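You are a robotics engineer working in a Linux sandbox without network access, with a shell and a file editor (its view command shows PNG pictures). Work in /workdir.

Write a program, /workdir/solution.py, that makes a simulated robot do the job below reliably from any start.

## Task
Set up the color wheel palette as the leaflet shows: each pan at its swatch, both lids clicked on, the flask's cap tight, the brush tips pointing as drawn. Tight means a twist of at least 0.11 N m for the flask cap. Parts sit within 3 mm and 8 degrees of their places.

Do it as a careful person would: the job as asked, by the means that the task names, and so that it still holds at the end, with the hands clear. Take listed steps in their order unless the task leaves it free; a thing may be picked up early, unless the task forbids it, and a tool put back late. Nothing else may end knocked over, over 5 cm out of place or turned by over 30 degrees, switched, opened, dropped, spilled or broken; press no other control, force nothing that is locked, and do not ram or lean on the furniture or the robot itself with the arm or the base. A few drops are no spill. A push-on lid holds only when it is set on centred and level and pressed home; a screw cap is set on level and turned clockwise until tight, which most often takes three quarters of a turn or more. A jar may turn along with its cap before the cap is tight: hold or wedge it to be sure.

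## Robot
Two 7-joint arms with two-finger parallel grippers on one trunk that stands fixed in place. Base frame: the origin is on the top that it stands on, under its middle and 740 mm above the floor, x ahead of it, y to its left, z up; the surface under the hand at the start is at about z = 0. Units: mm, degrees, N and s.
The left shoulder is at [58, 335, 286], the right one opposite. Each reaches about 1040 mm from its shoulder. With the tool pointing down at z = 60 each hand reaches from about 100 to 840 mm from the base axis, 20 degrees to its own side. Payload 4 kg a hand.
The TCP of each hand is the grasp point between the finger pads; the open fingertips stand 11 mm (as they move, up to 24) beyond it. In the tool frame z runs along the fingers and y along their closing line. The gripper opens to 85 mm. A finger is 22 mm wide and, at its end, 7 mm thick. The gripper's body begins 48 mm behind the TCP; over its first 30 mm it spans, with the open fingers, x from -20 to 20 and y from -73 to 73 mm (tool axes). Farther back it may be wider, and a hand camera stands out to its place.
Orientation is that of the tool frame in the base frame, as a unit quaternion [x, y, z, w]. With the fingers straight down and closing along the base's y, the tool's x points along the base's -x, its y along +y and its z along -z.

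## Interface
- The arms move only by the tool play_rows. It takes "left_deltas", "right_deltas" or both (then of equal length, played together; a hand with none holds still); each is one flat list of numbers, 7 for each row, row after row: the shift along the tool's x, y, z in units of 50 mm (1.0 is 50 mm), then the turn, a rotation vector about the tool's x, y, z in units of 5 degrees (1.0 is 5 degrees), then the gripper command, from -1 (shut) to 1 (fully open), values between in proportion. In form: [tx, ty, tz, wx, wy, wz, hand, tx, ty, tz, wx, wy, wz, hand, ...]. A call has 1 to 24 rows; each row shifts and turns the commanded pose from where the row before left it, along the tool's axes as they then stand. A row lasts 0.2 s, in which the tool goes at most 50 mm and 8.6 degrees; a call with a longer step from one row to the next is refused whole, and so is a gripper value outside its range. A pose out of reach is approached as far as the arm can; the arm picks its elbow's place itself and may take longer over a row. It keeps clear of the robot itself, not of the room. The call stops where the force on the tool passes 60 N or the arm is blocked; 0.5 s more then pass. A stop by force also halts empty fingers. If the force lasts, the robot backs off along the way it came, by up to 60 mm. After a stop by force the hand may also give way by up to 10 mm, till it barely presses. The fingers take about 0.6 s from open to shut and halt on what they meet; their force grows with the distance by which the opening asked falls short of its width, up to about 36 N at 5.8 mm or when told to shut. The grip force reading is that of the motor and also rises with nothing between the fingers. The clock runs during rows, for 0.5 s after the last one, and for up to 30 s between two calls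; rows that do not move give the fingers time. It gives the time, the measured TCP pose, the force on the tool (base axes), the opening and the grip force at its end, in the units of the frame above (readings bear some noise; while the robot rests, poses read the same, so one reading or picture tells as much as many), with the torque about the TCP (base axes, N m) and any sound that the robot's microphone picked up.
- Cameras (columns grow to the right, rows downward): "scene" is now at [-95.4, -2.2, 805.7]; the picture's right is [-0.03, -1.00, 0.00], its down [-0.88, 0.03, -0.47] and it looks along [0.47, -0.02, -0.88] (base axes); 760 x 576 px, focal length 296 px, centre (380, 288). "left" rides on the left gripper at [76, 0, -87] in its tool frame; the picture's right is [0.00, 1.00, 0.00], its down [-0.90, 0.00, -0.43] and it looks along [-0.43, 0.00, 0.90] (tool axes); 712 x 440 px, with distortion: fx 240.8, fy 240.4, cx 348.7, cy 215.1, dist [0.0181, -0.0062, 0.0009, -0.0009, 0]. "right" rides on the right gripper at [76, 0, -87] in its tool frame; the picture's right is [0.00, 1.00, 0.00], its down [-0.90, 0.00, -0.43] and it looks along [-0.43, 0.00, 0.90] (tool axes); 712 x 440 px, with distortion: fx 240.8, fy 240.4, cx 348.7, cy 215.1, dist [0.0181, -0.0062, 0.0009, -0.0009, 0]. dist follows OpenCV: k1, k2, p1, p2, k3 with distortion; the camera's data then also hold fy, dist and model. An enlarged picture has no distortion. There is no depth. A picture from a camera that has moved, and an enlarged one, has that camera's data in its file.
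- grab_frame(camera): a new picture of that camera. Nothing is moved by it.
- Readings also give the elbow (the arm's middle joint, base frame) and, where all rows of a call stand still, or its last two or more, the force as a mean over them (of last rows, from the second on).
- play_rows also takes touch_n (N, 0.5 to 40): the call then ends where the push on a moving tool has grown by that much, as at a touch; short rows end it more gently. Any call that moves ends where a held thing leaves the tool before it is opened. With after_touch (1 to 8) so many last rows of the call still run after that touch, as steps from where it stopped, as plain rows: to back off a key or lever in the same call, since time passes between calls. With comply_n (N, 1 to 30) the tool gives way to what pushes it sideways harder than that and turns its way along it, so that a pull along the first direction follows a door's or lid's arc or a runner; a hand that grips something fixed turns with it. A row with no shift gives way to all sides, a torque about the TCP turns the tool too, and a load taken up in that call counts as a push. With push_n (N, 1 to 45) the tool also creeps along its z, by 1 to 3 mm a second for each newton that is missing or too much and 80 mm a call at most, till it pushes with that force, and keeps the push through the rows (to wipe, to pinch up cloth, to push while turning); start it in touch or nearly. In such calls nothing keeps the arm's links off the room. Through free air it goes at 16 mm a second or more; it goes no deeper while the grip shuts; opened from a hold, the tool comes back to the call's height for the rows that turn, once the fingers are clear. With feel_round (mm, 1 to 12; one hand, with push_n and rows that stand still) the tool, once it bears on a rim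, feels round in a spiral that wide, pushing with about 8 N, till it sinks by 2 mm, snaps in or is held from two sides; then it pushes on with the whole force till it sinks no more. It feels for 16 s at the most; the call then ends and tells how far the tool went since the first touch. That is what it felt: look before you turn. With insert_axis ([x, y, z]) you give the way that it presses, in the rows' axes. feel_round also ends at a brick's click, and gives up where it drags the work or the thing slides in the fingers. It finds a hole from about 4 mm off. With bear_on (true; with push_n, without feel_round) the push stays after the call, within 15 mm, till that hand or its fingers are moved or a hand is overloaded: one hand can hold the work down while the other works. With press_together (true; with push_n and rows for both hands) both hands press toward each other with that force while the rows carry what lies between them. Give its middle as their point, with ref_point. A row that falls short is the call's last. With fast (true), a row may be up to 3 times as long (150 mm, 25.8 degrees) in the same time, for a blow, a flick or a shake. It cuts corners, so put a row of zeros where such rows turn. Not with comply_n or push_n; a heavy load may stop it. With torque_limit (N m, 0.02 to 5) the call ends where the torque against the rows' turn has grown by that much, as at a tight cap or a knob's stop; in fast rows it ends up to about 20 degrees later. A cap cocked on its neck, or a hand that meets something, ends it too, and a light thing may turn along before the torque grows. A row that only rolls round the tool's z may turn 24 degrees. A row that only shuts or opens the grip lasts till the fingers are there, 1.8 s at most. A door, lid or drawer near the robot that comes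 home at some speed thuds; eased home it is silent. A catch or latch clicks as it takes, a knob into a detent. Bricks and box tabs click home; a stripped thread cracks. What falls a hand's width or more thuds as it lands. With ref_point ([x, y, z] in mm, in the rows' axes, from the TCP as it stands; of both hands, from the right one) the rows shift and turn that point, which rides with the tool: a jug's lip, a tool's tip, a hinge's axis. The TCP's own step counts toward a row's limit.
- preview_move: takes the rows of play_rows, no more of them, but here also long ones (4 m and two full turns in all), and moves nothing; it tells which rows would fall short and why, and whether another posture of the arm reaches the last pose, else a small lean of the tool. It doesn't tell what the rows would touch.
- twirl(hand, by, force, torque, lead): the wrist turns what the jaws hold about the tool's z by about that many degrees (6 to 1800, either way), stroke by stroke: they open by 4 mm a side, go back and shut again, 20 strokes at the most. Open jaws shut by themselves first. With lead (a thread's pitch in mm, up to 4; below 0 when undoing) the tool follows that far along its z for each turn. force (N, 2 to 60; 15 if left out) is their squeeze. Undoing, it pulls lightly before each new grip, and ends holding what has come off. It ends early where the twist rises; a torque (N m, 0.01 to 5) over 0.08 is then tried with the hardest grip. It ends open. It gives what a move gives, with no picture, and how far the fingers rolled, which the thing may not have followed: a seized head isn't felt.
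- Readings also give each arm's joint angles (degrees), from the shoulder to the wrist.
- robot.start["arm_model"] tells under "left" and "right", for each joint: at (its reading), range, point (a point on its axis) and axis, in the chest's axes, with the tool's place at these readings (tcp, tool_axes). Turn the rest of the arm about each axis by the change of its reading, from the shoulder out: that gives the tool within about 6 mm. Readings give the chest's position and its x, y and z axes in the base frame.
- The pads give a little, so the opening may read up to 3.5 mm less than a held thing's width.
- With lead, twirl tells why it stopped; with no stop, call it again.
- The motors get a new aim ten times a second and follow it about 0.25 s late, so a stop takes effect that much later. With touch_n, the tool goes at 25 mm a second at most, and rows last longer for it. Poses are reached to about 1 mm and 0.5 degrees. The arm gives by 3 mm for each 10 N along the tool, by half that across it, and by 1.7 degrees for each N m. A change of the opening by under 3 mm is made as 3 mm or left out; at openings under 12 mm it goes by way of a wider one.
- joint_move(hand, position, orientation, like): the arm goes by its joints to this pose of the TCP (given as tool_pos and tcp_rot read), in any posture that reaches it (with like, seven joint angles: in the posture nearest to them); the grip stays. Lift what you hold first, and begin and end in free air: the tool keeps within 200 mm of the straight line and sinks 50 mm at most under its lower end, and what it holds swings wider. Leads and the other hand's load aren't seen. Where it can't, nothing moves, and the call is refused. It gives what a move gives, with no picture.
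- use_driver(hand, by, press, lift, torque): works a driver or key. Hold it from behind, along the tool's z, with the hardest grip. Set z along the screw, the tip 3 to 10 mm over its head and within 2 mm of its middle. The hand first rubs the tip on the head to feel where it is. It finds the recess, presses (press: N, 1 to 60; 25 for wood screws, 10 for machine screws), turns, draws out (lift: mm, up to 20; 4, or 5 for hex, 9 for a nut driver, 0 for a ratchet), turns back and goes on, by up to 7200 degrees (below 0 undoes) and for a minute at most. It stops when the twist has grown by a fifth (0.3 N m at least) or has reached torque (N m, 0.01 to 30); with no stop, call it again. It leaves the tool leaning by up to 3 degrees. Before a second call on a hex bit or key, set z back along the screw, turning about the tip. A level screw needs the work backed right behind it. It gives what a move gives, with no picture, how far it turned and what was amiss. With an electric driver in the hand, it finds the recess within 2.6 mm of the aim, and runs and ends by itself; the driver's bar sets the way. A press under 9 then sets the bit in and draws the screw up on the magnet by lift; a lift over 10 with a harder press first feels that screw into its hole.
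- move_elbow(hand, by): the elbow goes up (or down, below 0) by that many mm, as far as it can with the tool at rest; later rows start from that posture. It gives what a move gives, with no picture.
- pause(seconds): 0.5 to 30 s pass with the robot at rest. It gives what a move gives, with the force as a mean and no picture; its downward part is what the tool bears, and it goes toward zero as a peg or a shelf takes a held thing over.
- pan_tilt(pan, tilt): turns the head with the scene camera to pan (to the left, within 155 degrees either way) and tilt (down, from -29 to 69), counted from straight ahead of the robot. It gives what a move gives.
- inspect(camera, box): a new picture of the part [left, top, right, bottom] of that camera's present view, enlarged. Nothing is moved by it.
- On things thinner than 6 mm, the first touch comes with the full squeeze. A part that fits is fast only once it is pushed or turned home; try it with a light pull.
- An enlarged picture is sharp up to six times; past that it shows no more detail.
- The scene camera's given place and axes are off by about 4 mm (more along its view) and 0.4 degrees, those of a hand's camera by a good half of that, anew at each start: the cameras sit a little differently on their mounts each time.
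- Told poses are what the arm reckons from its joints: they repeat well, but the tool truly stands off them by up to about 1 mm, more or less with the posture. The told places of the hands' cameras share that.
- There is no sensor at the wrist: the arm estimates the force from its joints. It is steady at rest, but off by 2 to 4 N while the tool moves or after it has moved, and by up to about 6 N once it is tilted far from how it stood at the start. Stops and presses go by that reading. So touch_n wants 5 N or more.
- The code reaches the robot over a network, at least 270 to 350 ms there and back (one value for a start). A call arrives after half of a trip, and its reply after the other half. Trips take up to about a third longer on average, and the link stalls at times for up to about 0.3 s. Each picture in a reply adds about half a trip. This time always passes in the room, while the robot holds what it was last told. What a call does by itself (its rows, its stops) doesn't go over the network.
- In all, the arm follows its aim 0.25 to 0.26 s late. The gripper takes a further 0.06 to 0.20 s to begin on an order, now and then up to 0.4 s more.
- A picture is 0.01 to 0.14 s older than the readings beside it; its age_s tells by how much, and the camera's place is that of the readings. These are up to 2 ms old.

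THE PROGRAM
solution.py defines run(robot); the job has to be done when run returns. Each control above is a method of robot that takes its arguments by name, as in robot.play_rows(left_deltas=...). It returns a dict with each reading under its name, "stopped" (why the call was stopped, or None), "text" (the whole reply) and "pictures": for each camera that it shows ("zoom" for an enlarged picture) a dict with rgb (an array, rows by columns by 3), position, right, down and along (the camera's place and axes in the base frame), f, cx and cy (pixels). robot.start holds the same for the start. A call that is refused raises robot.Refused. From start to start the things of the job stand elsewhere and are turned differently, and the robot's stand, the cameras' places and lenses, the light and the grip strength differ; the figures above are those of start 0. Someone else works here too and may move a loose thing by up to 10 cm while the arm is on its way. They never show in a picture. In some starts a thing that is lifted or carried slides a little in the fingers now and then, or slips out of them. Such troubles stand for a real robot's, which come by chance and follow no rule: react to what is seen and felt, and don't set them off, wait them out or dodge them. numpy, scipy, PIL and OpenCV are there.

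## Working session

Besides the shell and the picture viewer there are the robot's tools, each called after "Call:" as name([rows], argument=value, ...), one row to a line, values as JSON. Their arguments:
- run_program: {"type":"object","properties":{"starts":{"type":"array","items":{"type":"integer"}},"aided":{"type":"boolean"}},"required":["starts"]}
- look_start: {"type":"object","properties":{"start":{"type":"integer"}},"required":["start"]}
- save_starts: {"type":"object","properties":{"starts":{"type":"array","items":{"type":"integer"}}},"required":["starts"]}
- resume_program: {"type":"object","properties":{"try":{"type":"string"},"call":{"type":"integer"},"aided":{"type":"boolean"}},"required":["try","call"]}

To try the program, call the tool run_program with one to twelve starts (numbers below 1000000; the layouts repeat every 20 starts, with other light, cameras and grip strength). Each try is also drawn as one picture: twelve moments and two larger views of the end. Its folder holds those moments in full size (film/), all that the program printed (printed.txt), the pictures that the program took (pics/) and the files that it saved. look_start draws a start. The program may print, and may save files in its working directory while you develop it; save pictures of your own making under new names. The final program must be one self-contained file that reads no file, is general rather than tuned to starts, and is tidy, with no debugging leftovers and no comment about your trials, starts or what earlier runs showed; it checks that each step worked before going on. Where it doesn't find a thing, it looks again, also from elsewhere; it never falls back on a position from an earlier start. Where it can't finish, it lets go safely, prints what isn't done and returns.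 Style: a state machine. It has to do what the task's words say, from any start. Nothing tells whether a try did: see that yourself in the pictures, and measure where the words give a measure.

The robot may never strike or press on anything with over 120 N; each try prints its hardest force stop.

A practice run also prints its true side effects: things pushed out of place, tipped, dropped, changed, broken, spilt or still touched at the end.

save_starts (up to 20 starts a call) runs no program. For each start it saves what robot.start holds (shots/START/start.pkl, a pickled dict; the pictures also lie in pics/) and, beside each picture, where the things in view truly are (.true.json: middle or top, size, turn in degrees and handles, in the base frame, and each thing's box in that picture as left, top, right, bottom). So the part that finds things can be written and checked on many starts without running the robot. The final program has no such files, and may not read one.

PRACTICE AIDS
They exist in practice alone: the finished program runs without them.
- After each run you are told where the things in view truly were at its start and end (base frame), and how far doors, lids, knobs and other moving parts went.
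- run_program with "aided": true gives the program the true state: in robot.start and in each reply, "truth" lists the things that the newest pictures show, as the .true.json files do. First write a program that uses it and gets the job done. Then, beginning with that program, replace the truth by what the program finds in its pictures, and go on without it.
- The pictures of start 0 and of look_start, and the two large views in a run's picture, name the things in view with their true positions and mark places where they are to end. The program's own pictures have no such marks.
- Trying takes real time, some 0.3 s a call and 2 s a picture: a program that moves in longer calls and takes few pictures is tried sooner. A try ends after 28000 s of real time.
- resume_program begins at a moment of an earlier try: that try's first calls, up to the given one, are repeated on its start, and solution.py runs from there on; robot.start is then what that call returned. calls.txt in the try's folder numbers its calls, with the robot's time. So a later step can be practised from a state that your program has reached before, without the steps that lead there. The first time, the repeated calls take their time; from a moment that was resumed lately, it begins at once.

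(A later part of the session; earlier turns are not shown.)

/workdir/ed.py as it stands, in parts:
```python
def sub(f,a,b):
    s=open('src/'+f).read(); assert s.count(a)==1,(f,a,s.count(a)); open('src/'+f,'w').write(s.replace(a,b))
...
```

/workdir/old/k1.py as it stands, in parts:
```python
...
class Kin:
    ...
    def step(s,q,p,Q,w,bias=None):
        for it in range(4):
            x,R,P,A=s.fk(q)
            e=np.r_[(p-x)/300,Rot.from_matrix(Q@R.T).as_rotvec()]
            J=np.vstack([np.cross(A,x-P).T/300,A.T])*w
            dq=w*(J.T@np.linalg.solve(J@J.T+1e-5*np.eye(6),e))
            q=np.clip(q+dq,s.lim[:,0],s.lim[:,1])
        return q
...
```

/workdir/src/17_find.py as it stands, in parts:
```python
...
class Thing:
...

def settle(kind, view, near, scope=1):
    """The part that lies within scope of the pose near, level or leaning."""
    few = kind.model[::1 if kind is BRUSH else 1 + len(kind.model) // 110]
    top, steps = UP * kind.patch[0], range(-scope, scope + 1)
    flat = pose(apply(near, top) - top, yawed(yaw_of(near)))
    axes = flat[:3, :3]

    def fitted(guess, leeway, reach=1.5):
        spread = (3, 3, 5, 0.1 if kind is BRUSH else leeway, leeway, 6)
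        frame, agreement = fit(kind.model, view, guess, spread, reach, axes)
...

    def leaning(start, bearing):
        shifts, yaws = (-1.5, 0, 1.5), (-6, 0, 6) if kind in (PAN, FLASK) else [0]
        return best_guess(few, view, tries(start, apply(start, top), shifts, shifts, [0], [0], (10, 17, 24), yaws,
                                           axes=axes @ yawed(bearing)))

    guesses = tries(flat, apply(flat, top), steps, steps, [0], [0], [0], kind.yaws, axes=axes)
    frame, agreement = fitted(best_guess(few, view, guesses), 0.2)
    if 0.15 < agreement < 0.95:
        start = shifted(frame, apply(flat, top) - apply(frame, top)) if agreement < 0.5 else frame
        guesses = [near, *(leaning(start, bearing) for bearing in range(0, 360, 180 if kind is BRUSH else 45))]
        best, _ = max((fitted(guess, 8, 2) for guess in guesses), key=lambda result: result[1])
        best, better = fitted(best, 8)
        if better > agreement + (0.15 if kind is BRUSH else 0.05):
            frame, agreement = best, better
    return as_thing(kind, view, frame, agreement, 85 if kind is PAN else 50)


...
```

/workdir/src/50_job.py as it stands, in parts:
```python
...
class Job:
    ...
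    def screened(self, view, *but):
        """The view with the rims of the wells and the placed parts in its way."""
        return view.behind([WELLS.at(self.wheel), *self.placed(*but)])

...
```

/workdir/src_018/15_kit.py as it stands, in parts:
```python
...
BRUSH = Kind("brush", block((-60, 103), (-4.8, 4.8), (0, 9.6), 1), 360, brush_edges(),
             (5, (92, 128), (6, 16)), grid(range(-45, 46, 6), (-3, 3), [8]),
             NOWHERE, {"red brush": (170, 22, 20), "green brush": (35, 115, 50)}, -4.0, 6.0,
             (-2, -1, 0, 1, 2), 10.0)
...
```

```bash
cd /workdir; cat src/50_job.py
```

```text
# ------------------------------------------------------------------ the job

class State(Enum):
    SURVEY = auto()
    CALIBRATE = auto()
    CHOOSE = auto()
    SEARCH = auto()
    APPROACH = auto()
    GRASP = auto()
    CARRY = auto()
    SEAT = auto()
    RELEASE = auto()
    PRESS = auto()
    SCREW = auto()
    UNSCREW = auto()
    VERIFY = auto()
    RECOVER = auto()
    INSPECT = auto()
    END = auto()


MOST_SETBACKS = 12    # for one step, and for the work between the steps
MOST_INSPECTIONS = 3
TOUCH = 7.0
LID_PUSH = 38.0
CAP_TORQUE, CAP_PITCH = 0.17, 2.4
LEAST_TURN = 270.0    # of a cap that is not cocked


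class Job:
    """The state machine. Each state is a method that returns the next state or raises a Setback."""

    def __init__(self, robot):
        self.robot, self.head = robot, Camera(robot, "scene")
        self.arms = [Arm(robot, side) for side in ("left", "right")]
        self.arm, self.uncalibrated = self.arms[0], self.arms[::-1]
        self.steps, self.things, self.wheel = leaflet(), [], None
        self.step = self.thing = self.plan = None
        self.taken = self.held = None    # the part in the tool's frame, as it was taken and as it was last seen
        self.spot = None    # where the part was last known to be
        self.shunned, self.looked_from, self.setbacks, self.inspections = [], [], 0, 0

    def run(self):
        state = State.SURVEY
        while state is not State.END:
            try:
                state = getattr(self, state.name.lower())()
            except (Setback, self.robot.Refused) as trouble:
                self.count(state, trouble)
                state = State.RECOVER if self.setbacks < MOST_SETBACKS else State.END
        self.finish()

    def count(self, state, trouble):
        """Books a setback on the step, or on the whole job when there is no step to go on with."""
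        print(f"{self.step.name if self.step else 'palette'}, {state.name.lower()}: {trouble}")
        account = self.step if self.step and self.step.setbacks < MOST_SETBACKS else self
        account.setbacks += MOST_SETBACKS // 2 if state in (State.SURVEY, State.SEARCH) else 1

    # ---- what is known of the table

    def seat_of(self, step):
        return self.wheel @ (step.under.placed @ step.seat if step.under else step.seat)

    def placed(self, *but):
        return [step.kind.body.at(self.wheel @ step.placed) for step in self.steps
                if step.placed is not None and step not in but]

    def solids(self, but=None):
        if self.wheel is None:
            return TRUNK
        return [*(thing.solid for thing in self.things if thing is not but), *self.placed(),
                *(solid.at(self.wheel) for solid in FIXTURES), *TRUNK]

    def height_over(self, thing, seat):
        """The height at which the thing's foot passes all that is on the way to its seat."""
        way = np.vstack([np.linspace(thing.middle + detour(thing), end, 30) for end in (thing.middle, seat[:3, 3])])
        tops = [WHEEL_TOP + 14.5, thing.frame[2, 3], seat[2, 3] + thing.kind.sunk]
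        for solid in (*self.placed(), *(other.solid for other in self.things if other is not thing)):
            way[:, 2] = solid.frame[2, 3]
            if solid.distance(way).min() < (110 if thing.kind is BRUSH else 55):
                tops.append(solid.skin(50)[:, 2].max())
        return max(tops) + 12

    def screened(self, view, *but):
        """The view with the rims of the wells and the placed parts in its way."""
        return view.behind([WELLS.at(self.wheel), *self.placed(*but)])

    def is_placed(self, thing, view):
        """Whether the view's thing is a part that sits in its seat, be it misjudged in its depth."""
        beyond = thing.middle + 60 * unit(thing.middle - view.eye)
        steps = [step for step in self.steps if step.placed is not None]
        return any(solid.distance(thing.middle) < 2 or thing.tint == step.tint and solid.hides(view.eye, beyond)
                   for step, solid in zip(steps, self.placed()))

    def take_stock(self, view):
        """Brings the list of loose parts up to date with the view."""
        view = self.screened(view, *(step.under for step in self.steps if step.placed is None))
        found = [thing for thing in find_things(view, self.wheel) if not self.is_placed(thing, view)]
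        for old in self.things:
            new = next((thing for thing in found if thing.overlaps(old)), None)
            if new is None and old.shows_in(view.behind([*self.placed(), *TRUNK])):
                old = settle(old.kind, view, old.frame, 8)
                if old.merit > 0.52 and not any(old.overlaps(thing) for thing in found):
                    found.append(old)
            elif new is None:
                found.append(old)
            elif new.kind is old.kind and old.grain < 0.7 * new.grain \
                    and norm(new.middle - old.middle) < 4 + 12 * new.grain:
                new.frame, new.grain = old.frame, old.grain
        self.things = found

    def parts_for(self, step):
        """The loose parts that suit the step, when all of their kind are dealt out by their colours."""
        wanted = [other for other in self.steps if other.kind is step.kind and other.placed is None]
        things = [thing for thing in self.things if thing.kind is step.kind]
        costs = np.reshape([min(thing.unlike[other.tint], 0.7) - 0.2 * thing.merit
                            for other in wanted for thing in things], (len(wanted), len(things)))
        return [things[column] for row, column in zip(*linear_sum_assignment(costs))
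                if wanted[row].tint == step.tint and things[column].unlike[step.tint] < 0.6]

    def part_for(self, step):
        """Of the parts that suit the step, the nearest to the spot or else to its seat."""
        place = self.seat_of(step)[:3, 3] if self.spot is None else self.spot
        return min(self.parts_for(step), key=lambda thing: norm(thing.middle - place), default=None)

    # ---- looking

    def park(self, but=None):
        """Takes the hands out of the way, the working one first."""
        for arm in sorted(self.arms, key=lambda arm: arm is not self.arm):
            if arm is not but:
                self.arm = arm
                arm.park(self.solids())

    def go(self, arm, postures):
        """Makes the arm the working one and brings it to one of the postures."""
        self.park(but=arm)
        self.arm = arm
        arm.travel(postures, self.solids())

    def head_for_part(self):
        """Plans the part's move, and brings the hand to where that begins."""
        thing, seat = self.thing, self.seat_of(self.step)
        self.spot = thing.middle
        self.plan = plan = plan_move(self.arms, thing, seat, self.wheel, self.height_over(thing, seat),
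                                     self.solids(thing), self.shunned)
        if (plan.arm is not self.arm or np.abs(plan.posture - plan.arm.read("joint angles")).max() > 12
                or norm((lookouts(thing.frame @ plan.grasp) - plan.arm.tool)[:3, 3]) > 30):
            self.go(plan.arm, plan.posture[None])

    def gaze(self, arm, place, radius, height, yaws, tiles=(1, 1)):
        self.go(arm, arm.postures_at(arm.gazes(place, height, yaws)))
        return arm.look(around(place, radius), tiles)

    def overview(self):
        with contextlib.suppress(Setback):
            self.park()
        self.robot.pan_tilt(pan=0, tilt=62)
        frame = View([self.robot.grab_frame(camera="scene")["pictures"]["scene"]]).told
        return self.head.look(frame, grid((0, 560), (-600, 600), [0]), (3, 2))

    def sweep(self, weights, count):
        """Hands' views, each from a fresh vantage that shows most of the ground that still weighs."""
        for _ in range(count):
            gains = {(arm, index): gain * (1.3 if arm is self.arm else 1) for arm in self.arms
                     for index, gain in enumerate(arm.vantages[1] @ weights) if (arm, index) not in self.looked_from}
            self.looked_from.append(max(gains, key=gains.get))
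            arm, index = self.looked_from[-1]
            posture, shown = (each[index] for each in arm.vantages)
            try:
                self.go(arm, posture[None])
            except Setback as trouble:
                print(f"a view is left out: {trouble}")
                continue
            yield arm.look(GROUND[shown * weights >= 0.2 * max(shown * weights)], (2, 2))
            weights = weights * (1 - 0.8 * shown)

    def views(self, spot=None):
        """Views of the table, each from elsewhere, beginning around the spot."""
        distances = norm(GROUND - ([300, 0, 0] if spot is None else spot), axis=1)
        if spot is not None:
            yield from self.sweep(np.exp(-(distances / 100) ** 2), 3)
        yield self.overview()
        yield from self.sweep(np.exp(-distances / 500), 14)

    def sight_wheel(self, view, blinds=()):
        """Measures the wheel in a hand's view."""
        guess = pose([*self.wheel[:2, 3], WHEEL_TOP], yawed(yaw_of(self.wheel)))
        view, spread = view.behind([*self.placed(), *blinds]), (2, 2, 1.5, 0.3, 0.3, 1)
        wheel, agreement = fit(WHEEL, view, guess, spread)
        if agreement < 0.85:
            other, better = max((fit(WHEEL, view, shifted(guess, shift), spread) for shift in around(0, 2.5)),
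                                key=lambda result: result[1])
            if better > agreement + 0.05:
                wheel, agreement = other, better
        if agreement < 0.4:
            raise Setback("the palette is not where it was")
        self.wheel = wheel

    def sight_held(self):
        """Measures the part in the fingers and the wheel under it, in one picture."""
        arm, kind = self.arm, self.step.kind
        guess = arm.tool @ self.taken
        marks = around(self.seat_of(self.step)[:3, 3], 100 if kind is BRUSH else 45)
        view = arm.look(np.vstack([marks, around(apply(guess, UP * kind.patch[0]), max(kind.body.size[:2]) / 2 + 14)]))
        frame, agreement = gripped(kind, view, guess, arm.tool, self.plan.width)
        if agreement < 0.55:
            raise Setback("it does not show in the fingers")
        self.held = inv(arm.tool) @ frame
        self.sight_wheel(view, [kind.body.at(frame)])

    def sits(self, step, view, leeway=1.0):
        """The step's part as the view has it, and whether it sits in its seat."""
        seat = shifted(self.seat_of(step), -UP * step.kind.drawn_on)
        thing = settle(step.kind, self.screened(view, step, step.under), seat, 2)
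        off = inv(seat) @ thing.frame
        turned = abs(wrapped(yaw_of(off), step.kind.period)) if step.kind.period else 0
        worst = max(norm(off[:2, 3]) / 2, abs(off[2, 3]) / 1.8, tilt_of(off) / 5, turned / 5)
        return thing, thing.agreement > 0.35 and thing.unlike[step.tint] < 0.7 and worst < leeway

    # ---- poses of the tool

    def over_seat(self, height):
        """The tool's pose with the held part at the height over its seat."""
        return shifted(self.seat_of(self.step), UP * height) @ self.plan.twist @ inv(self.held)

    def height_of_held(self):
        return (self.arm.tool @ self.held - self.seat_of(self.step))[2, 3]

    def height_on_rim(self):
        """The held part's height over its seat when the fingertips stand on a rim as high as the seat is deep."""
        tips = grid((-11, 11), [0], [tip_reach(self.plan.width)])
        return self.step.kind.sunk - apply(inv(self.held), tips)[:, 2].min()

    def upright(self, height, opening):
        """The tool pointing straight down, with its fingertips at the height over the seat."""
        yaw = yaw_of(self.arm.aim @ pose(rotation=tool_down(0).T))
        return pose(self.seat_of(self.step)[:3, 3] + UP * (height + tip_reach(opening)), tool_down(yaw))

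    # ---- the states

    def survey(self):
        for view in self.views():
            self.wheel = find_wheel(view)
            if self.wheel is not None:
                self.take_stock(view)
                return State.CALIBRATE
        raise Setback("it was not found")

    def calibrate(self):
        """Finds how a hand's camera truly sits, from three views of the wheel."""
        arm, views, wheels = self.uncalibrated[0], [], []
        for yaws in ((70, 50, 30), (0, -15, 15), (-70, -50, -30)):
            views.append(self.gaze(arm, self.wheel[:3, 3], 120, 165 + 5 * self.setbacks, arm.sign * np.array(yaws)))
            wheels.append(find_wheel(views[-1]))
            if wheels[-1] is None:
                raise Setback("a hand's camera does not find it")
        mount, self.wheel, miss = lens_mount(views, wheels)
        if miss > 2:
            raise Setback("a hand's views of it disagree")
        arm.camera.mount = mount
        self.uncalibrated.remove(arm)
        return State.CALIBRATE if self.uncalibrated else State.CHOOSE

    def choose(self):
        """Takes up the first step that is still open."""
        step = next((step for step in self.steps if step.placed is None and step.setbacks < MOST_SETBACKS
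                     and (step.under is None or step.under.placed is not None)), None)
        if step is not self.step:
            self.step, self.spot, self.shunned, self.looked_from = step, None, [], []
        if step is None:
            return State.INSPECT
        self.thing = self.part_for(step)
        return State.SEARCH if self.thing is None else State.APPROACH

    def search(self):
        for view in self.views(self.spot):
            wheel = find_wheel(view)
            if wheel is not None and norm((wheel - self.wheel)[:2, 3]) > 2 + 20 * view.grain(wheel[:3, 3]) ** 2:
                self.wheel = pose([*wheel[:2, 3], WHEEL_TOP], yawed(yaw_of(wheel)))
            self.take_stock(view)
            if self.part_for(self.step):
                return State.CHOOSE
        raise Setback("it was not found")

    def approach(self):
        """Goes over the part, looks at it from there, and plans anew."""
        self.head_for_part()
        self.take_stock(self.arm.look(around(self.spot, 115 if self.step.kind is BRUSH else 90)))
        self.plan, self.thing = None, self.part_for(self.step)
        if self.thing is None:
            return State.SEARCH
        if norm(self.thing.middle - self.spot) > 130:
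            raise Setback("it is not where it was seen")
        self.head_for_part()
        return State.GRASP

    def grasp(self):
        """Looks at the part from close by, feels for the ground beside it, and takes it."""
        arm, plan, thing, kind = self.arm, self.plan, self.thing, self.step.kind
        pick, over = thing.frame @ plan.grasp, kind.body.size[2] - kind.hold + 14
        arm.opening = plan.opening
        arm.line(lookouts(pick), backed(pick, over), step=30)
        view = arm.look(around(thing.middle, 70 if kind is BRUSH else 32))
        near = settle(kind, self.screened(view, self.step.under), thing.frame, 3)
        self.things.remove(thing)
        frame, there = aligned(near, thing.frame), near.agreement > 0.5 and near.unlike[self.step.tint] < 0.9
        if not there or norm(near.middle - thing.middle) > 8 or angle_between(frame, thing.frame) > 10:
            self.things += [near] if there else []
            raise Setback("it is not where it was seen")
        thing.frame = frame
        pick, growth = frame @ plan.grasp, tip_reach(plan.width) - tip_reach(plan.opening)
        arm.line(arm.true_to(backed(pick, over - 10)))
        arm.line(arm.true_to(backed(pick, -growth - 3)), step=4, touch_n=TOUCH)
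        higher = max(arm.tool[2, 3] + growth + 0.8 - pick[2, 3], 0)
        if higher > 4.5:
            raise Setback("the fingers met something")
        arm.line(arm.true_to(backed(pick, higher)))
        arm.take(plan.width)
        self.taken = self.held = centred(kind, inv(arm.tool) @ frame, inv(plan.grasp))
        return State.CARRY

    def carry(self):
        arm, plan = self.arm, self.plan
        arm.lift(plan.height - self.thing.frame[2, 3], step=12)
        arm.line(shifted(arm.aim, detour(self.thing)), self.over_seat(plan.height - self.seat_of(self.step)[2, 3]),
                 spin=plan.spin)
        return State.SEAT

    def seat(self):
        """Lines the part up over its seat and lowers it in by feel."""
        arm, kind, misses = self.arm, self.step.kind, 0
        for _ in range(10):
            self.sight_held()
            goal, lowest = self.over_seat(kind.sunk + 3), max(self.height_on_rim(), 1) if kind is PAN else 1
            if lowest > kind.sunk + 1.2 or clearance(self.over_seat(lowest), self.plan.width, self.solids()) < 0:
                raise Setback("it has slid too far in the fingers")
            off = ((arm.tool - goal) @ self.held)[:3, 3]
            if norm(off[:2]) > 1.0 or abs(off[2]) > 2 or angle_between(arm.tool, goal) > 2:
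                arm.line(arm.true_to(shifted(goal, UP * 4)))
                arm.line(arm.true_to(goal), step=2)
                continue
            highest = max(kind.sunk - (2.3 if misses < 2 else 1.1), lowest + 0.8)
            arm.line(*(arm.true_to(self.over_seat(height)) for height in (kind.sunk + 1, -6)), step=1.5, touch_n=TOUCH)
            if self.height_of_held() > highest:
                arm.lift(-6, step=1.2, touch_n=TOUCH + 2)
            if -3.5 < self.height_of_held() <= highest:
                return State.SCREW if kind is CAP else State.RELEASE
            misses += 1
            arm.lift(kind.sunk + 3 - (arm.aim @ self.held - self.seat_of(self.step))[2, 3])
            if misses == 4:
                break
        raise Setback("it does not go into its seat")

    def release(self):
        self.spot, self.held = self.seat_of(self.step)[:3, 3], None
        self.arm.grip(self.plan.width + 7)
        return State.PRESS if self.step.kind is LID else State.VERIFY

    def press(self):
        """Presses the lid home with the shut fingers."""
        arm, top = self.arm, LID.body.size[2]
        arm.lift(top + 12)
        arm.grip(0)
        arm.line(self.upright(top + 5, 0))
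        arm.line(arm.true_to(self.upright(top - 28, 0)), step=1.5, touch_n=LID_PUSH)
        arm.line(self.upright(top + 3, 0), step=8)
        arm.grip(LID.body.size[0] + 14)
        return State.VERIFY

    def screw(self):
        """Turns the cap till it is tight."""
        arm, width, turned = self.arm, CAP.body.size[0], 0
        self.spot, self.held = self.seat_of(self.step)[:3, 3], None
        upright = self.upright(CAP.hold, width)
        if angle_between(arm.tool, upright) > 1.5:
            arm.grip(width + 10)
            arm.line(arm.true_to(upright), step=3)
        for _ in range(3):
            turned += arm.twirl(by=720, torque=CAP_TORQUE, lead=CAP_PITCH)
            if arm.reply["stopped"]:
                break
        if "torque asked for" in str(arm.reply["stopped"]) and turned > LEAST_TURN:
            arm.grip(width + 14)
            return State.VERIFY
        self.count(State.SCREW, "it does not get tight on its thread")
        return State.UNSCREW if self.step.setbacks < MOST_SETBACKS else State.RECOVER

    def unscrew(self):
        """Takes a cocked cap off again."""
        arm = self.arm
        arm.twirl(by=-1440, lead=-CAP_PITCH)
        arm.take(CAP.body.size[0])
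        self.taken = self.held = inv(self.upright(CAP.hold, arm.holds)) @ self.seat_of(self.step) @ self.plan.twist
        arm.line(self.over_seat(CAP.sunk + 10), step=4)
        return State.SEAT

    def verify(self):
        """Lifts the hand off the part and sees whether it sits in its seat."""
        arm, step, seat = self.arm, self.step, self.seat_of(self.step)
        for height in (14, 80):
            arm.lift(seat[2, 3] + step.kind.body.size[2] + height - arm.tip[2])
            view = arm.look(around(self.spot, 100 if step.kind is BRUSH else 50))
            self.sight_wheel(view, [step.kind.body.at(seat)])
            thing, sits = self.sits(step, view, 2 if step.under else 1)
            if sits:
                break
        if not sits or step.kind is LID and "snap" not in arm.heard:
            if thing.merit > 0.5:
                self.things.append(thing)
            raise Setback("it did not click" if sits else "it does not sit in its seat")
        seat = inv(self.wheel) @ self.seat_of(step)
        step.placed = shifted(seat, (inv(self.wheel) @ thing.frame - seat)[:3, 3] * (1, 1, 0))
        self.plan = None
        return State.CHOOSE

    def recover(self):
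        """Sets down what the hand holds, draws it up, and looks anew."""
        arm = self.arm
        if self.plan is not None:
            self.shunned.append((self.plan.arm, self.thing.frame @ self.plan.grasp))
        if arm.holds:
            self.put_back()
        elif self.held is not None:
            self.spot = arm.tip * (1, 1, 0) + UP * WHEEL_TOP
        self.held = self.plan = None
        if arm.opening == 0:
            arm.grip(arm.read("width") + 7)
        arm.rise()
        if self.uncalibrated:
            return State.SURVEY
        return State.SEARCH if self.step and self.step.setbacks < MOST_SETBACKS else State.CHOOSE

    def put_back(self):
        """Sets the held part down where it was taken; if that has failed once, where it is."""
        arm, plan = self.arm, self.plan
        self.plan, self.spot = None, arm.tip * (1, 1, 0) + UP * WHEEL_TOP
        if plan is not None:
            self.spot, back = self.thing.middle, self.thing.frame @ plan.grasp
            high = shifted(back, UP * (plan.height - self.thing.frame[2, 3]))
            arm.lift(max(high[2, 3] - arm.aim[2, 3], 0), step=12)
            arm.line(shifted(high, detour(self.thing)), spin=-plan.spin / 2)
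            arm.line(high)
        arm.lift(-max(arm.tip[2], 0), step=3, touch_n=TOUCH)
        arm.grip(arm.holds + 7)

    def inspect(self):
        """Looks the palette over; what is not seen in its seat from any of three sides is taken up again."""
        covered = [step.under for step in self.steps if step.placed is not None]
        doubted = [step for step in self.steps if step.placed is not None and step not in covered]
        for yaws in ((0, -20, 20), (60, 80, 40), (-60, -80, -40)):
            if doubted:
                view = self.gaze(self.arm, apply(self.wheel, [0, -30, 0]), 165, 190, yaws, (2, 2))
                self.sight_wheel(view)
                doubted = [step for step in doubted if not self.sits(step, view, 2)[1]]
        for step in doubted:
            print(f"{step.name}, inspect: it is no longer in its seat")
            step.placed = None
        for step in self.steps:
            step.setbacks = 0
        self.inspections += 1
        done = all(step.placed is not None for step in self.steps)
        return State.END if done or self.inspections >= MOST_INSPECTIONS else State.CHOOSE

    def finish(self):
        """Lets go safely, clears the hands away, and tells what is not done."""
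        for arm in sorted(self.arms, key=lambda arm: arm is not self.arm):
            try:
                if arm.holds:
                    self.put_back()
                arm.park(self.solids())
            except (Setback, self.robot.Refused) as trouble:
                print(f"{arm.side} hand, clearing away: {trouble}")
        undone = [step.name for step in self.steps if step.placed is None]
        print(f"Not done: {', '.join(undone)}." if undone else "The palette is set up.")


def run(robot):
    Job(robot).run()
```

```bash
cd /workdir; cat dev.py; cat lg.py; cat rp.py; cat ed.py; cat b10.py
```

```text
# ================= dev hooks (never part of the final file)
import time as _time, pickle as _pickle, os as _os
np.set_printoptions(precision=2, suppress=True, linewidth=200)
_LOG = None; _T0 = _time.time(); _N = [0]; _JOB = [None]; _TRUTH = {}
def L(*a):
    global _LOG
    if _LOG is None: _LOG = open('log.txt', 'w')
    print(*a, file=_LOG, flush=True)
def P(f): return '%s r%s' % (f[:3, 3].round(2), turn_of(f[:3, :3]).round(1))
def PY(f): return '%s yaw %.1f tilt %.1f' % (f[:3, 3].round(2), yaw_of(f), tilt_of(f))
class _R:
    def __init__(s, r): s.r = r; s.start = r.start; s.Refused = r.Refused
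    def __getattr__(s, name):
        def call(**k):
            _N[0] += 1
            try: o = getattr(s.r, name)(**k)
            except s.r.Refused as e:
                L('   #%d %s REFUSED %s' % (_N[0], name, e)); raise
            if name in ('inspect', 'grab_frame'):
                _TRUTH['now'] = o.get('truth') or []
                L('   #%d %s %s %s' % (_N[0], name, k.get('camera'), k.get('box'))); return o
            h = k.get('hand') or ('left' if 'left_deltas' in k else 'right')
            if name == 'twirl': L('   keys', [k for k in o if not k.startswith(('left', 'right'))], repr(o.get('fingers rolled')))
            extra = [l for l in o['text'].split('\n') if not l.startswith(('left_', 'right_', 'chest', 'head', 'clock')) and 'joints allow' not in l]
            L('   #%d %s %s n%d %s p%s F%s w%.1f t%.0f %s' % (_N[0], name, h[0], len(k.get(h + '_deltas', [])) // 7, {a: b for a, b in k.items() if a in ('touch_n', 'push_n')} or '',
              o[h + '_tool_pos'], o[h + '_contact_force'], o[h + '_width'], o['clock'], ' | '.join(extra)[:400]))
            return o
        return call
def _truth(thing):
    best = None
    for t in _TRUTH.get('now', []):
        d = thing.middle - t['centre']
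        if norm(d) < 25 and (best is None or norm(d) < norm(best[1])): best = (t['name'], d)
    return 'vs %s %s' % (best[0][:10], best[1].round(1)) if best else ''
def _wrap(owner, name, after=None, before=None):
    f = getattr(owner, name) if owner else globals()[name]
    def g(*a, **k):
        if before: before(*a, **k)
        o = f(*a, **k)
        if after: after(o, *a, **k)
        return o
    if owner: setattr(owner, name, g)
    else: globals()[name] = g
for _s in State:
    if hasattr(Job, _s.name.lower()):
        _wrap(Job, _s.name.lower(), before=lambda job, _s=_s: L('== %s %s (real %.0f cpu %.0f)' % (_s.name, job.step.name if job.step else '', _time.time() - _T0, _time.process_time())))
_wrap(Job, 'count', before=lambda job, st, tr: L('!! SETBACK', st.name, tr))
_wrap(None, 'lens_mount', lambda o, *a: L('  mount', P(o[0]), 'wheel', PY(o[1]), 'miss %.2f' % o[2]))
_wrap(None, 'find_wheel', lambda o, *a: L('  find_wheel', None if o is None else PY(o)))
_wrap(None, 'plan_move', lambda o, arms, th, *a: L('  plan', o.arm.side, 'thing', PY(th.frame), 'agr %.2f odd %.2f' % (th.agreement, th.oddness), _truth(th), 'lean %.0f w %.0f/%.0f spin %.0f h %.0f' % (np.degrees(np.arcsin(o.grasp[2, 0])), o.width, o.opening, o.spin, o.height), 'q', o.posture.round()))
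_wrap(None, 'aligned', lambda o, th, fr: L('  near', PY(th.frame), 'agr %.2f odd %.2f' % (th.agreement, th.oddness), 'moved', (o - fr)[:3, 3].round(1), '%.1f' % angle_between(o, fr), _truth(th)))
_wrap(None, 'gripped', lambda o, kind, view, guess, tool, width: L('  held', (inv(tool) @ o[0])[:3, 3].round(2), 'dr', turn_of((inv(tool) @ o[0] @ inv(guess) @ tool)[:3, :3]).round(1), 'd', (inv(tool) @ o[0] - inv(tool) @ guess)[:3, 3].round(2), 'agr %.2f' % o[1]))
_fit = fit
def fit(model, views, guess, spread, *a, **k):
    o = _fit(model, views, guess, spread, *a, **k)
    if model is WHEEL: L('  wheel', PY(o[0]), 'agr %.2f' % o[1])
    return o
_wrap(Job, 'sight_held', lambda o, job: L('  off seat', P(inv(job.seat_of(job.step) @ job.plan.twist) @ job.arm.tool @ job.held)))
_wrap(Job, 'height_of_held', lambda o, job: L('  down', P(inv(job.seat_of(job.step) @ job.plan.twist) @ job.arm.tool @ job.held)))
_wrap(Job, 'sits', lambda o, job, step, view, *a: L('  sits', step.name, o[1], PY(inv(job.seat_of(step)) @ o[0].frame), 'agr %.2f unlike %.2f' % (o[0].agreement, o[0].unlike[step.tint])))
_wrap(Job, 'take_stock', lambda o, job, view: L('  stock', len(job.things), ' '.join('%s%s%.1f' % (min(t.unlike, key=t.unlike.get)[:4], t.middle.round().astype(int), t.merit) for t in job.things if view.sees(t.middle[None])[0]).replace('  ', ' ')))
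_REC = []; _ZOOMS = [0]
def _looked(view, cam, frame, points, tiles=(1, 1), blinds=()):
    n = tiles[0] * tiles[1]
    view.rec = dict(zooms=list(range(_ZOOMS[0], _ZOOMS[0] + n)), mount=cam.mount, blinds=[(b.frame, b.size, b.corner) for b in blinds], truth=_TRUTH.get('now'), call=_N[0])
    _ZOOMS[0] += n
_wrap(Camera, 'look', _looked)
_wrap(None, 'gripped', lambda o, kind, view, guess, tool, width: _REC.append(dict(what='held', kind=kind.name, view=view.rec, guess=guess, tool=tool, out=o, step=_JOB[0].step.name)))
_wrap(Job, 'run', before=lambda job: _JOB.__setitem__(0, job))
_wrap(Job, 'sits', lambda o, job, step, view, *a: _REC.append(dict(what='sits', kind=step.kind.name, view=view.rec, seat=job.seat_of(step), out=(o[0].frame, o[0].agreement), step=step.name, wheel=job.wheel, placed=[(b.frame, b.size, b.corner) for b in job.placed(step, step.under)])))
_wrap(Job, 'take_stock', lambda o, job, view: _REC.append(dict(what='stock', view=view.rec, wheel=job.wheel, things=[(t.kind.name, t.frame) for t in job.things])))
_settle = settle
def settle(kind, view, near, scope=1, *a, **k):
    o = _settle(kind, view, near, scope, *a, **k)
    if scope == 3: _REC.append(dict(what='near', kind=kind.name, view=view.rec, guess=near, out=(o.frame, o.agreement), step=_JOB[0].step.name))
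    return o
_run = run
def run(robot):
    try: _run(_R(robot))
    finally: _pickle.dump(_REC, open('rec.pkl', 'wb')); L('END real %.0f cpu %.0f' % (_time.time() - _T0, _time.process_time()))
"""lg.py run step-name [from-state]: the log of one step"""
import sys,re,glob
run=glob.glob('runs/'+sys.argv[1]+'*')[0]; name=sys.argv[2]; on=False; n=0
states=sys.argv[3].split(',') if len(sys.argv)>3 else None
for l in open(run+'/log.txt'):
    if l.startswith('=='): on=(name in l) and (states is None or l.split()[1] in states)
    if on and not l.startswith('  stock') and ' inspect ' not in l:
        l=re.sub(r'\s+',' ',l.rstrip()).replace('stopped in row','stop row').replace('; the commanded pose is now the measured one','').replace('play_rows ','').replace("the force on the tool changed by as much as was asked","TOUCH").split("; the commanded")[0]
        print(l[:230])
"""dev: replay of recorded views"""
from dd import *
import sys
for f in sorted(glob.glob('src/*.py')): exec(open(f).read())
KN={k.name:k for k in KINDS}
_Z={}
def recs(run,what=None,kind=None):
    R=pickle.load(open(run+'/rec.pkl','rb'))
    for r in R: r['run']=run
    return [r for r in R if (what is None or r['what']==what) and (kind is None or r.get('kind')==kind)]
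def allrecs(pre,what=None,kind=None): return [r for run in sorted(glob.glob('runs/'+pre+'*')) if os.path.exists(run+'/rec.pkl') for r in recs(run,what,kind)]
def vw(r):
    run=r['run']
    if run not in _Z: _Z[run]=sorted(glob.glob(run+'/pics/*_zoom.png'),key=lambda f:int(os.path.basename(f).split('_')[0]))
    v=r['view']; return View([loadpic(_Z[run][i]) for i in v['zooms']],v['mount'],[Solid(*b) for b in v['blinds']])
def crop(v,kind,frames,rad=26,size=420,text='',cols=((255,0,255),(0,255,255),(255,255,0))):
    c=apply(frames[0],UP*kind.body.size[2]/2); u=v.project(c); sc=size/(2*rad/v.grain(c))
    im=cv2.warpAffine(v.rgb,np.array([[sc,0,size/2-sc*u[0]],[0,sc,size/2-sc*u[1]]]),(size,size),flags=cv2.INTER_CUBIC)
    for f,col in zip(frames,cols):
        if col is None: continue
        P,_,_,sh=v.visible(kind.model,f)
        for p in (v.project(P[sh])-u)*sc+size/2: cv2.circle(im,tuple(np.round(p*16).astype(int)),20,col,-1,cv2.LINE_AA,4)
    cv2.putText(im,text,(4,16),0,.5,(0,0,0),3); cv2.putText(im,text,(4,16),0,.5,(255,255,255),1)
    return im
def tag(r): return '%s#%d %s'%(r['run'].split('start')[1],r['view']['call'],r.get('step','')[:9])
def sub(f,a,b):
    s=open('src/'+f).read(); assert s.count(a)==1,(f,a,s.count(a)); open('src/'+f,'w').write(s.replace(a,b))
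def subdef(f,start,end,new):
    s=open('src/'+f).read(); assert s.count(start)==1,(start,s.count(start)); i=s.index(start); j=s.index(end,i+len(start)) if end else len(s)
    open('src/'+f,'w').write(s[:i]+new+s[j:])
from rp import *
from multiprocessing import Pool
def one(r):
    k=KN[r['kind']]; v=vw(r).behind([Solid(*b) for b in r['placed']]); seat=shifted(r['seat'],-UP*k.drawn_on); o=[]
    for vv in (v,v.behind([WELLS.at(r['wheel'])])):
        t=settle(k,vv,seat,2); off=inv(seat)@t.frame
        turned = abs(wrapped(yaw_of(off), k.period)) if k.period else 0
        o+=[max(norm(off[:2, 3]) / 2, abs(off[2, 3]) / 1.8, tilt_of(off) / 5, turned / 5),t.agreement,tilt_of(off)]
    return [v.eye[2]>230,*o]
if __name__=='__main__':
    R=allrecs('018','sits')
    with Pool(2) as p: O=np.array(p.map(one,R,10))
    for k in KN:
        for far in (0,1):
            A=O[[r['kind']==k for r in R]]; A=A[A[:,0]==far]
            if len(A): print(k,far,len(A),'old >1,>2',(A[:,1]>1).sum(),(A[:,1]>2).sum(),np.percentile(A[:,2],[0,10,50]).round(2),'new',(A[:,4]>1).sum(),(A[:,4]>2).sum(),np.percentile(A[:,5],[0,10,50]).round(2))
    for r,o in zip(R,O):
        if o[4]>(2 if o[0] else 1): print(tag(r),o.round(2))
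```

```bash
cd /workdir; cat > /tmp/e.py <<'EOF'
from ed import *
sub('17_find.py','''def settle(kind, view, near, scope=1):
    """The part that lies within scope of the pose near, level or leaning."""''','''def settle(kind, view, near, scope=1, margin=0.05):
    """The part that lies within scope of the pose near; level, unless leaning agrees better by the margin."""''')
sub('17_find.py','if 0.15 < agreement < 0.95:','if 0.15 < agreement < 1 - margin:')
sub('17_find.py','if better > agreement + (0.15 if kind is BRUSH else 0.05):','if better > agreement + margin + 0.1 * (kind is BRUSH):')
sub('50_job.py','thing = settle(step.kind, self.screened(view, step, step.under), seat, 2)','thing = settle(step.kind, self.screened(view, step, step.under), seat, 2, 0.15 * leeway - 0.1)')
EOF
PYTHONPATH=. python /tmp/e.py && ./mk.sh dev.py
```

```text
(no output)
```

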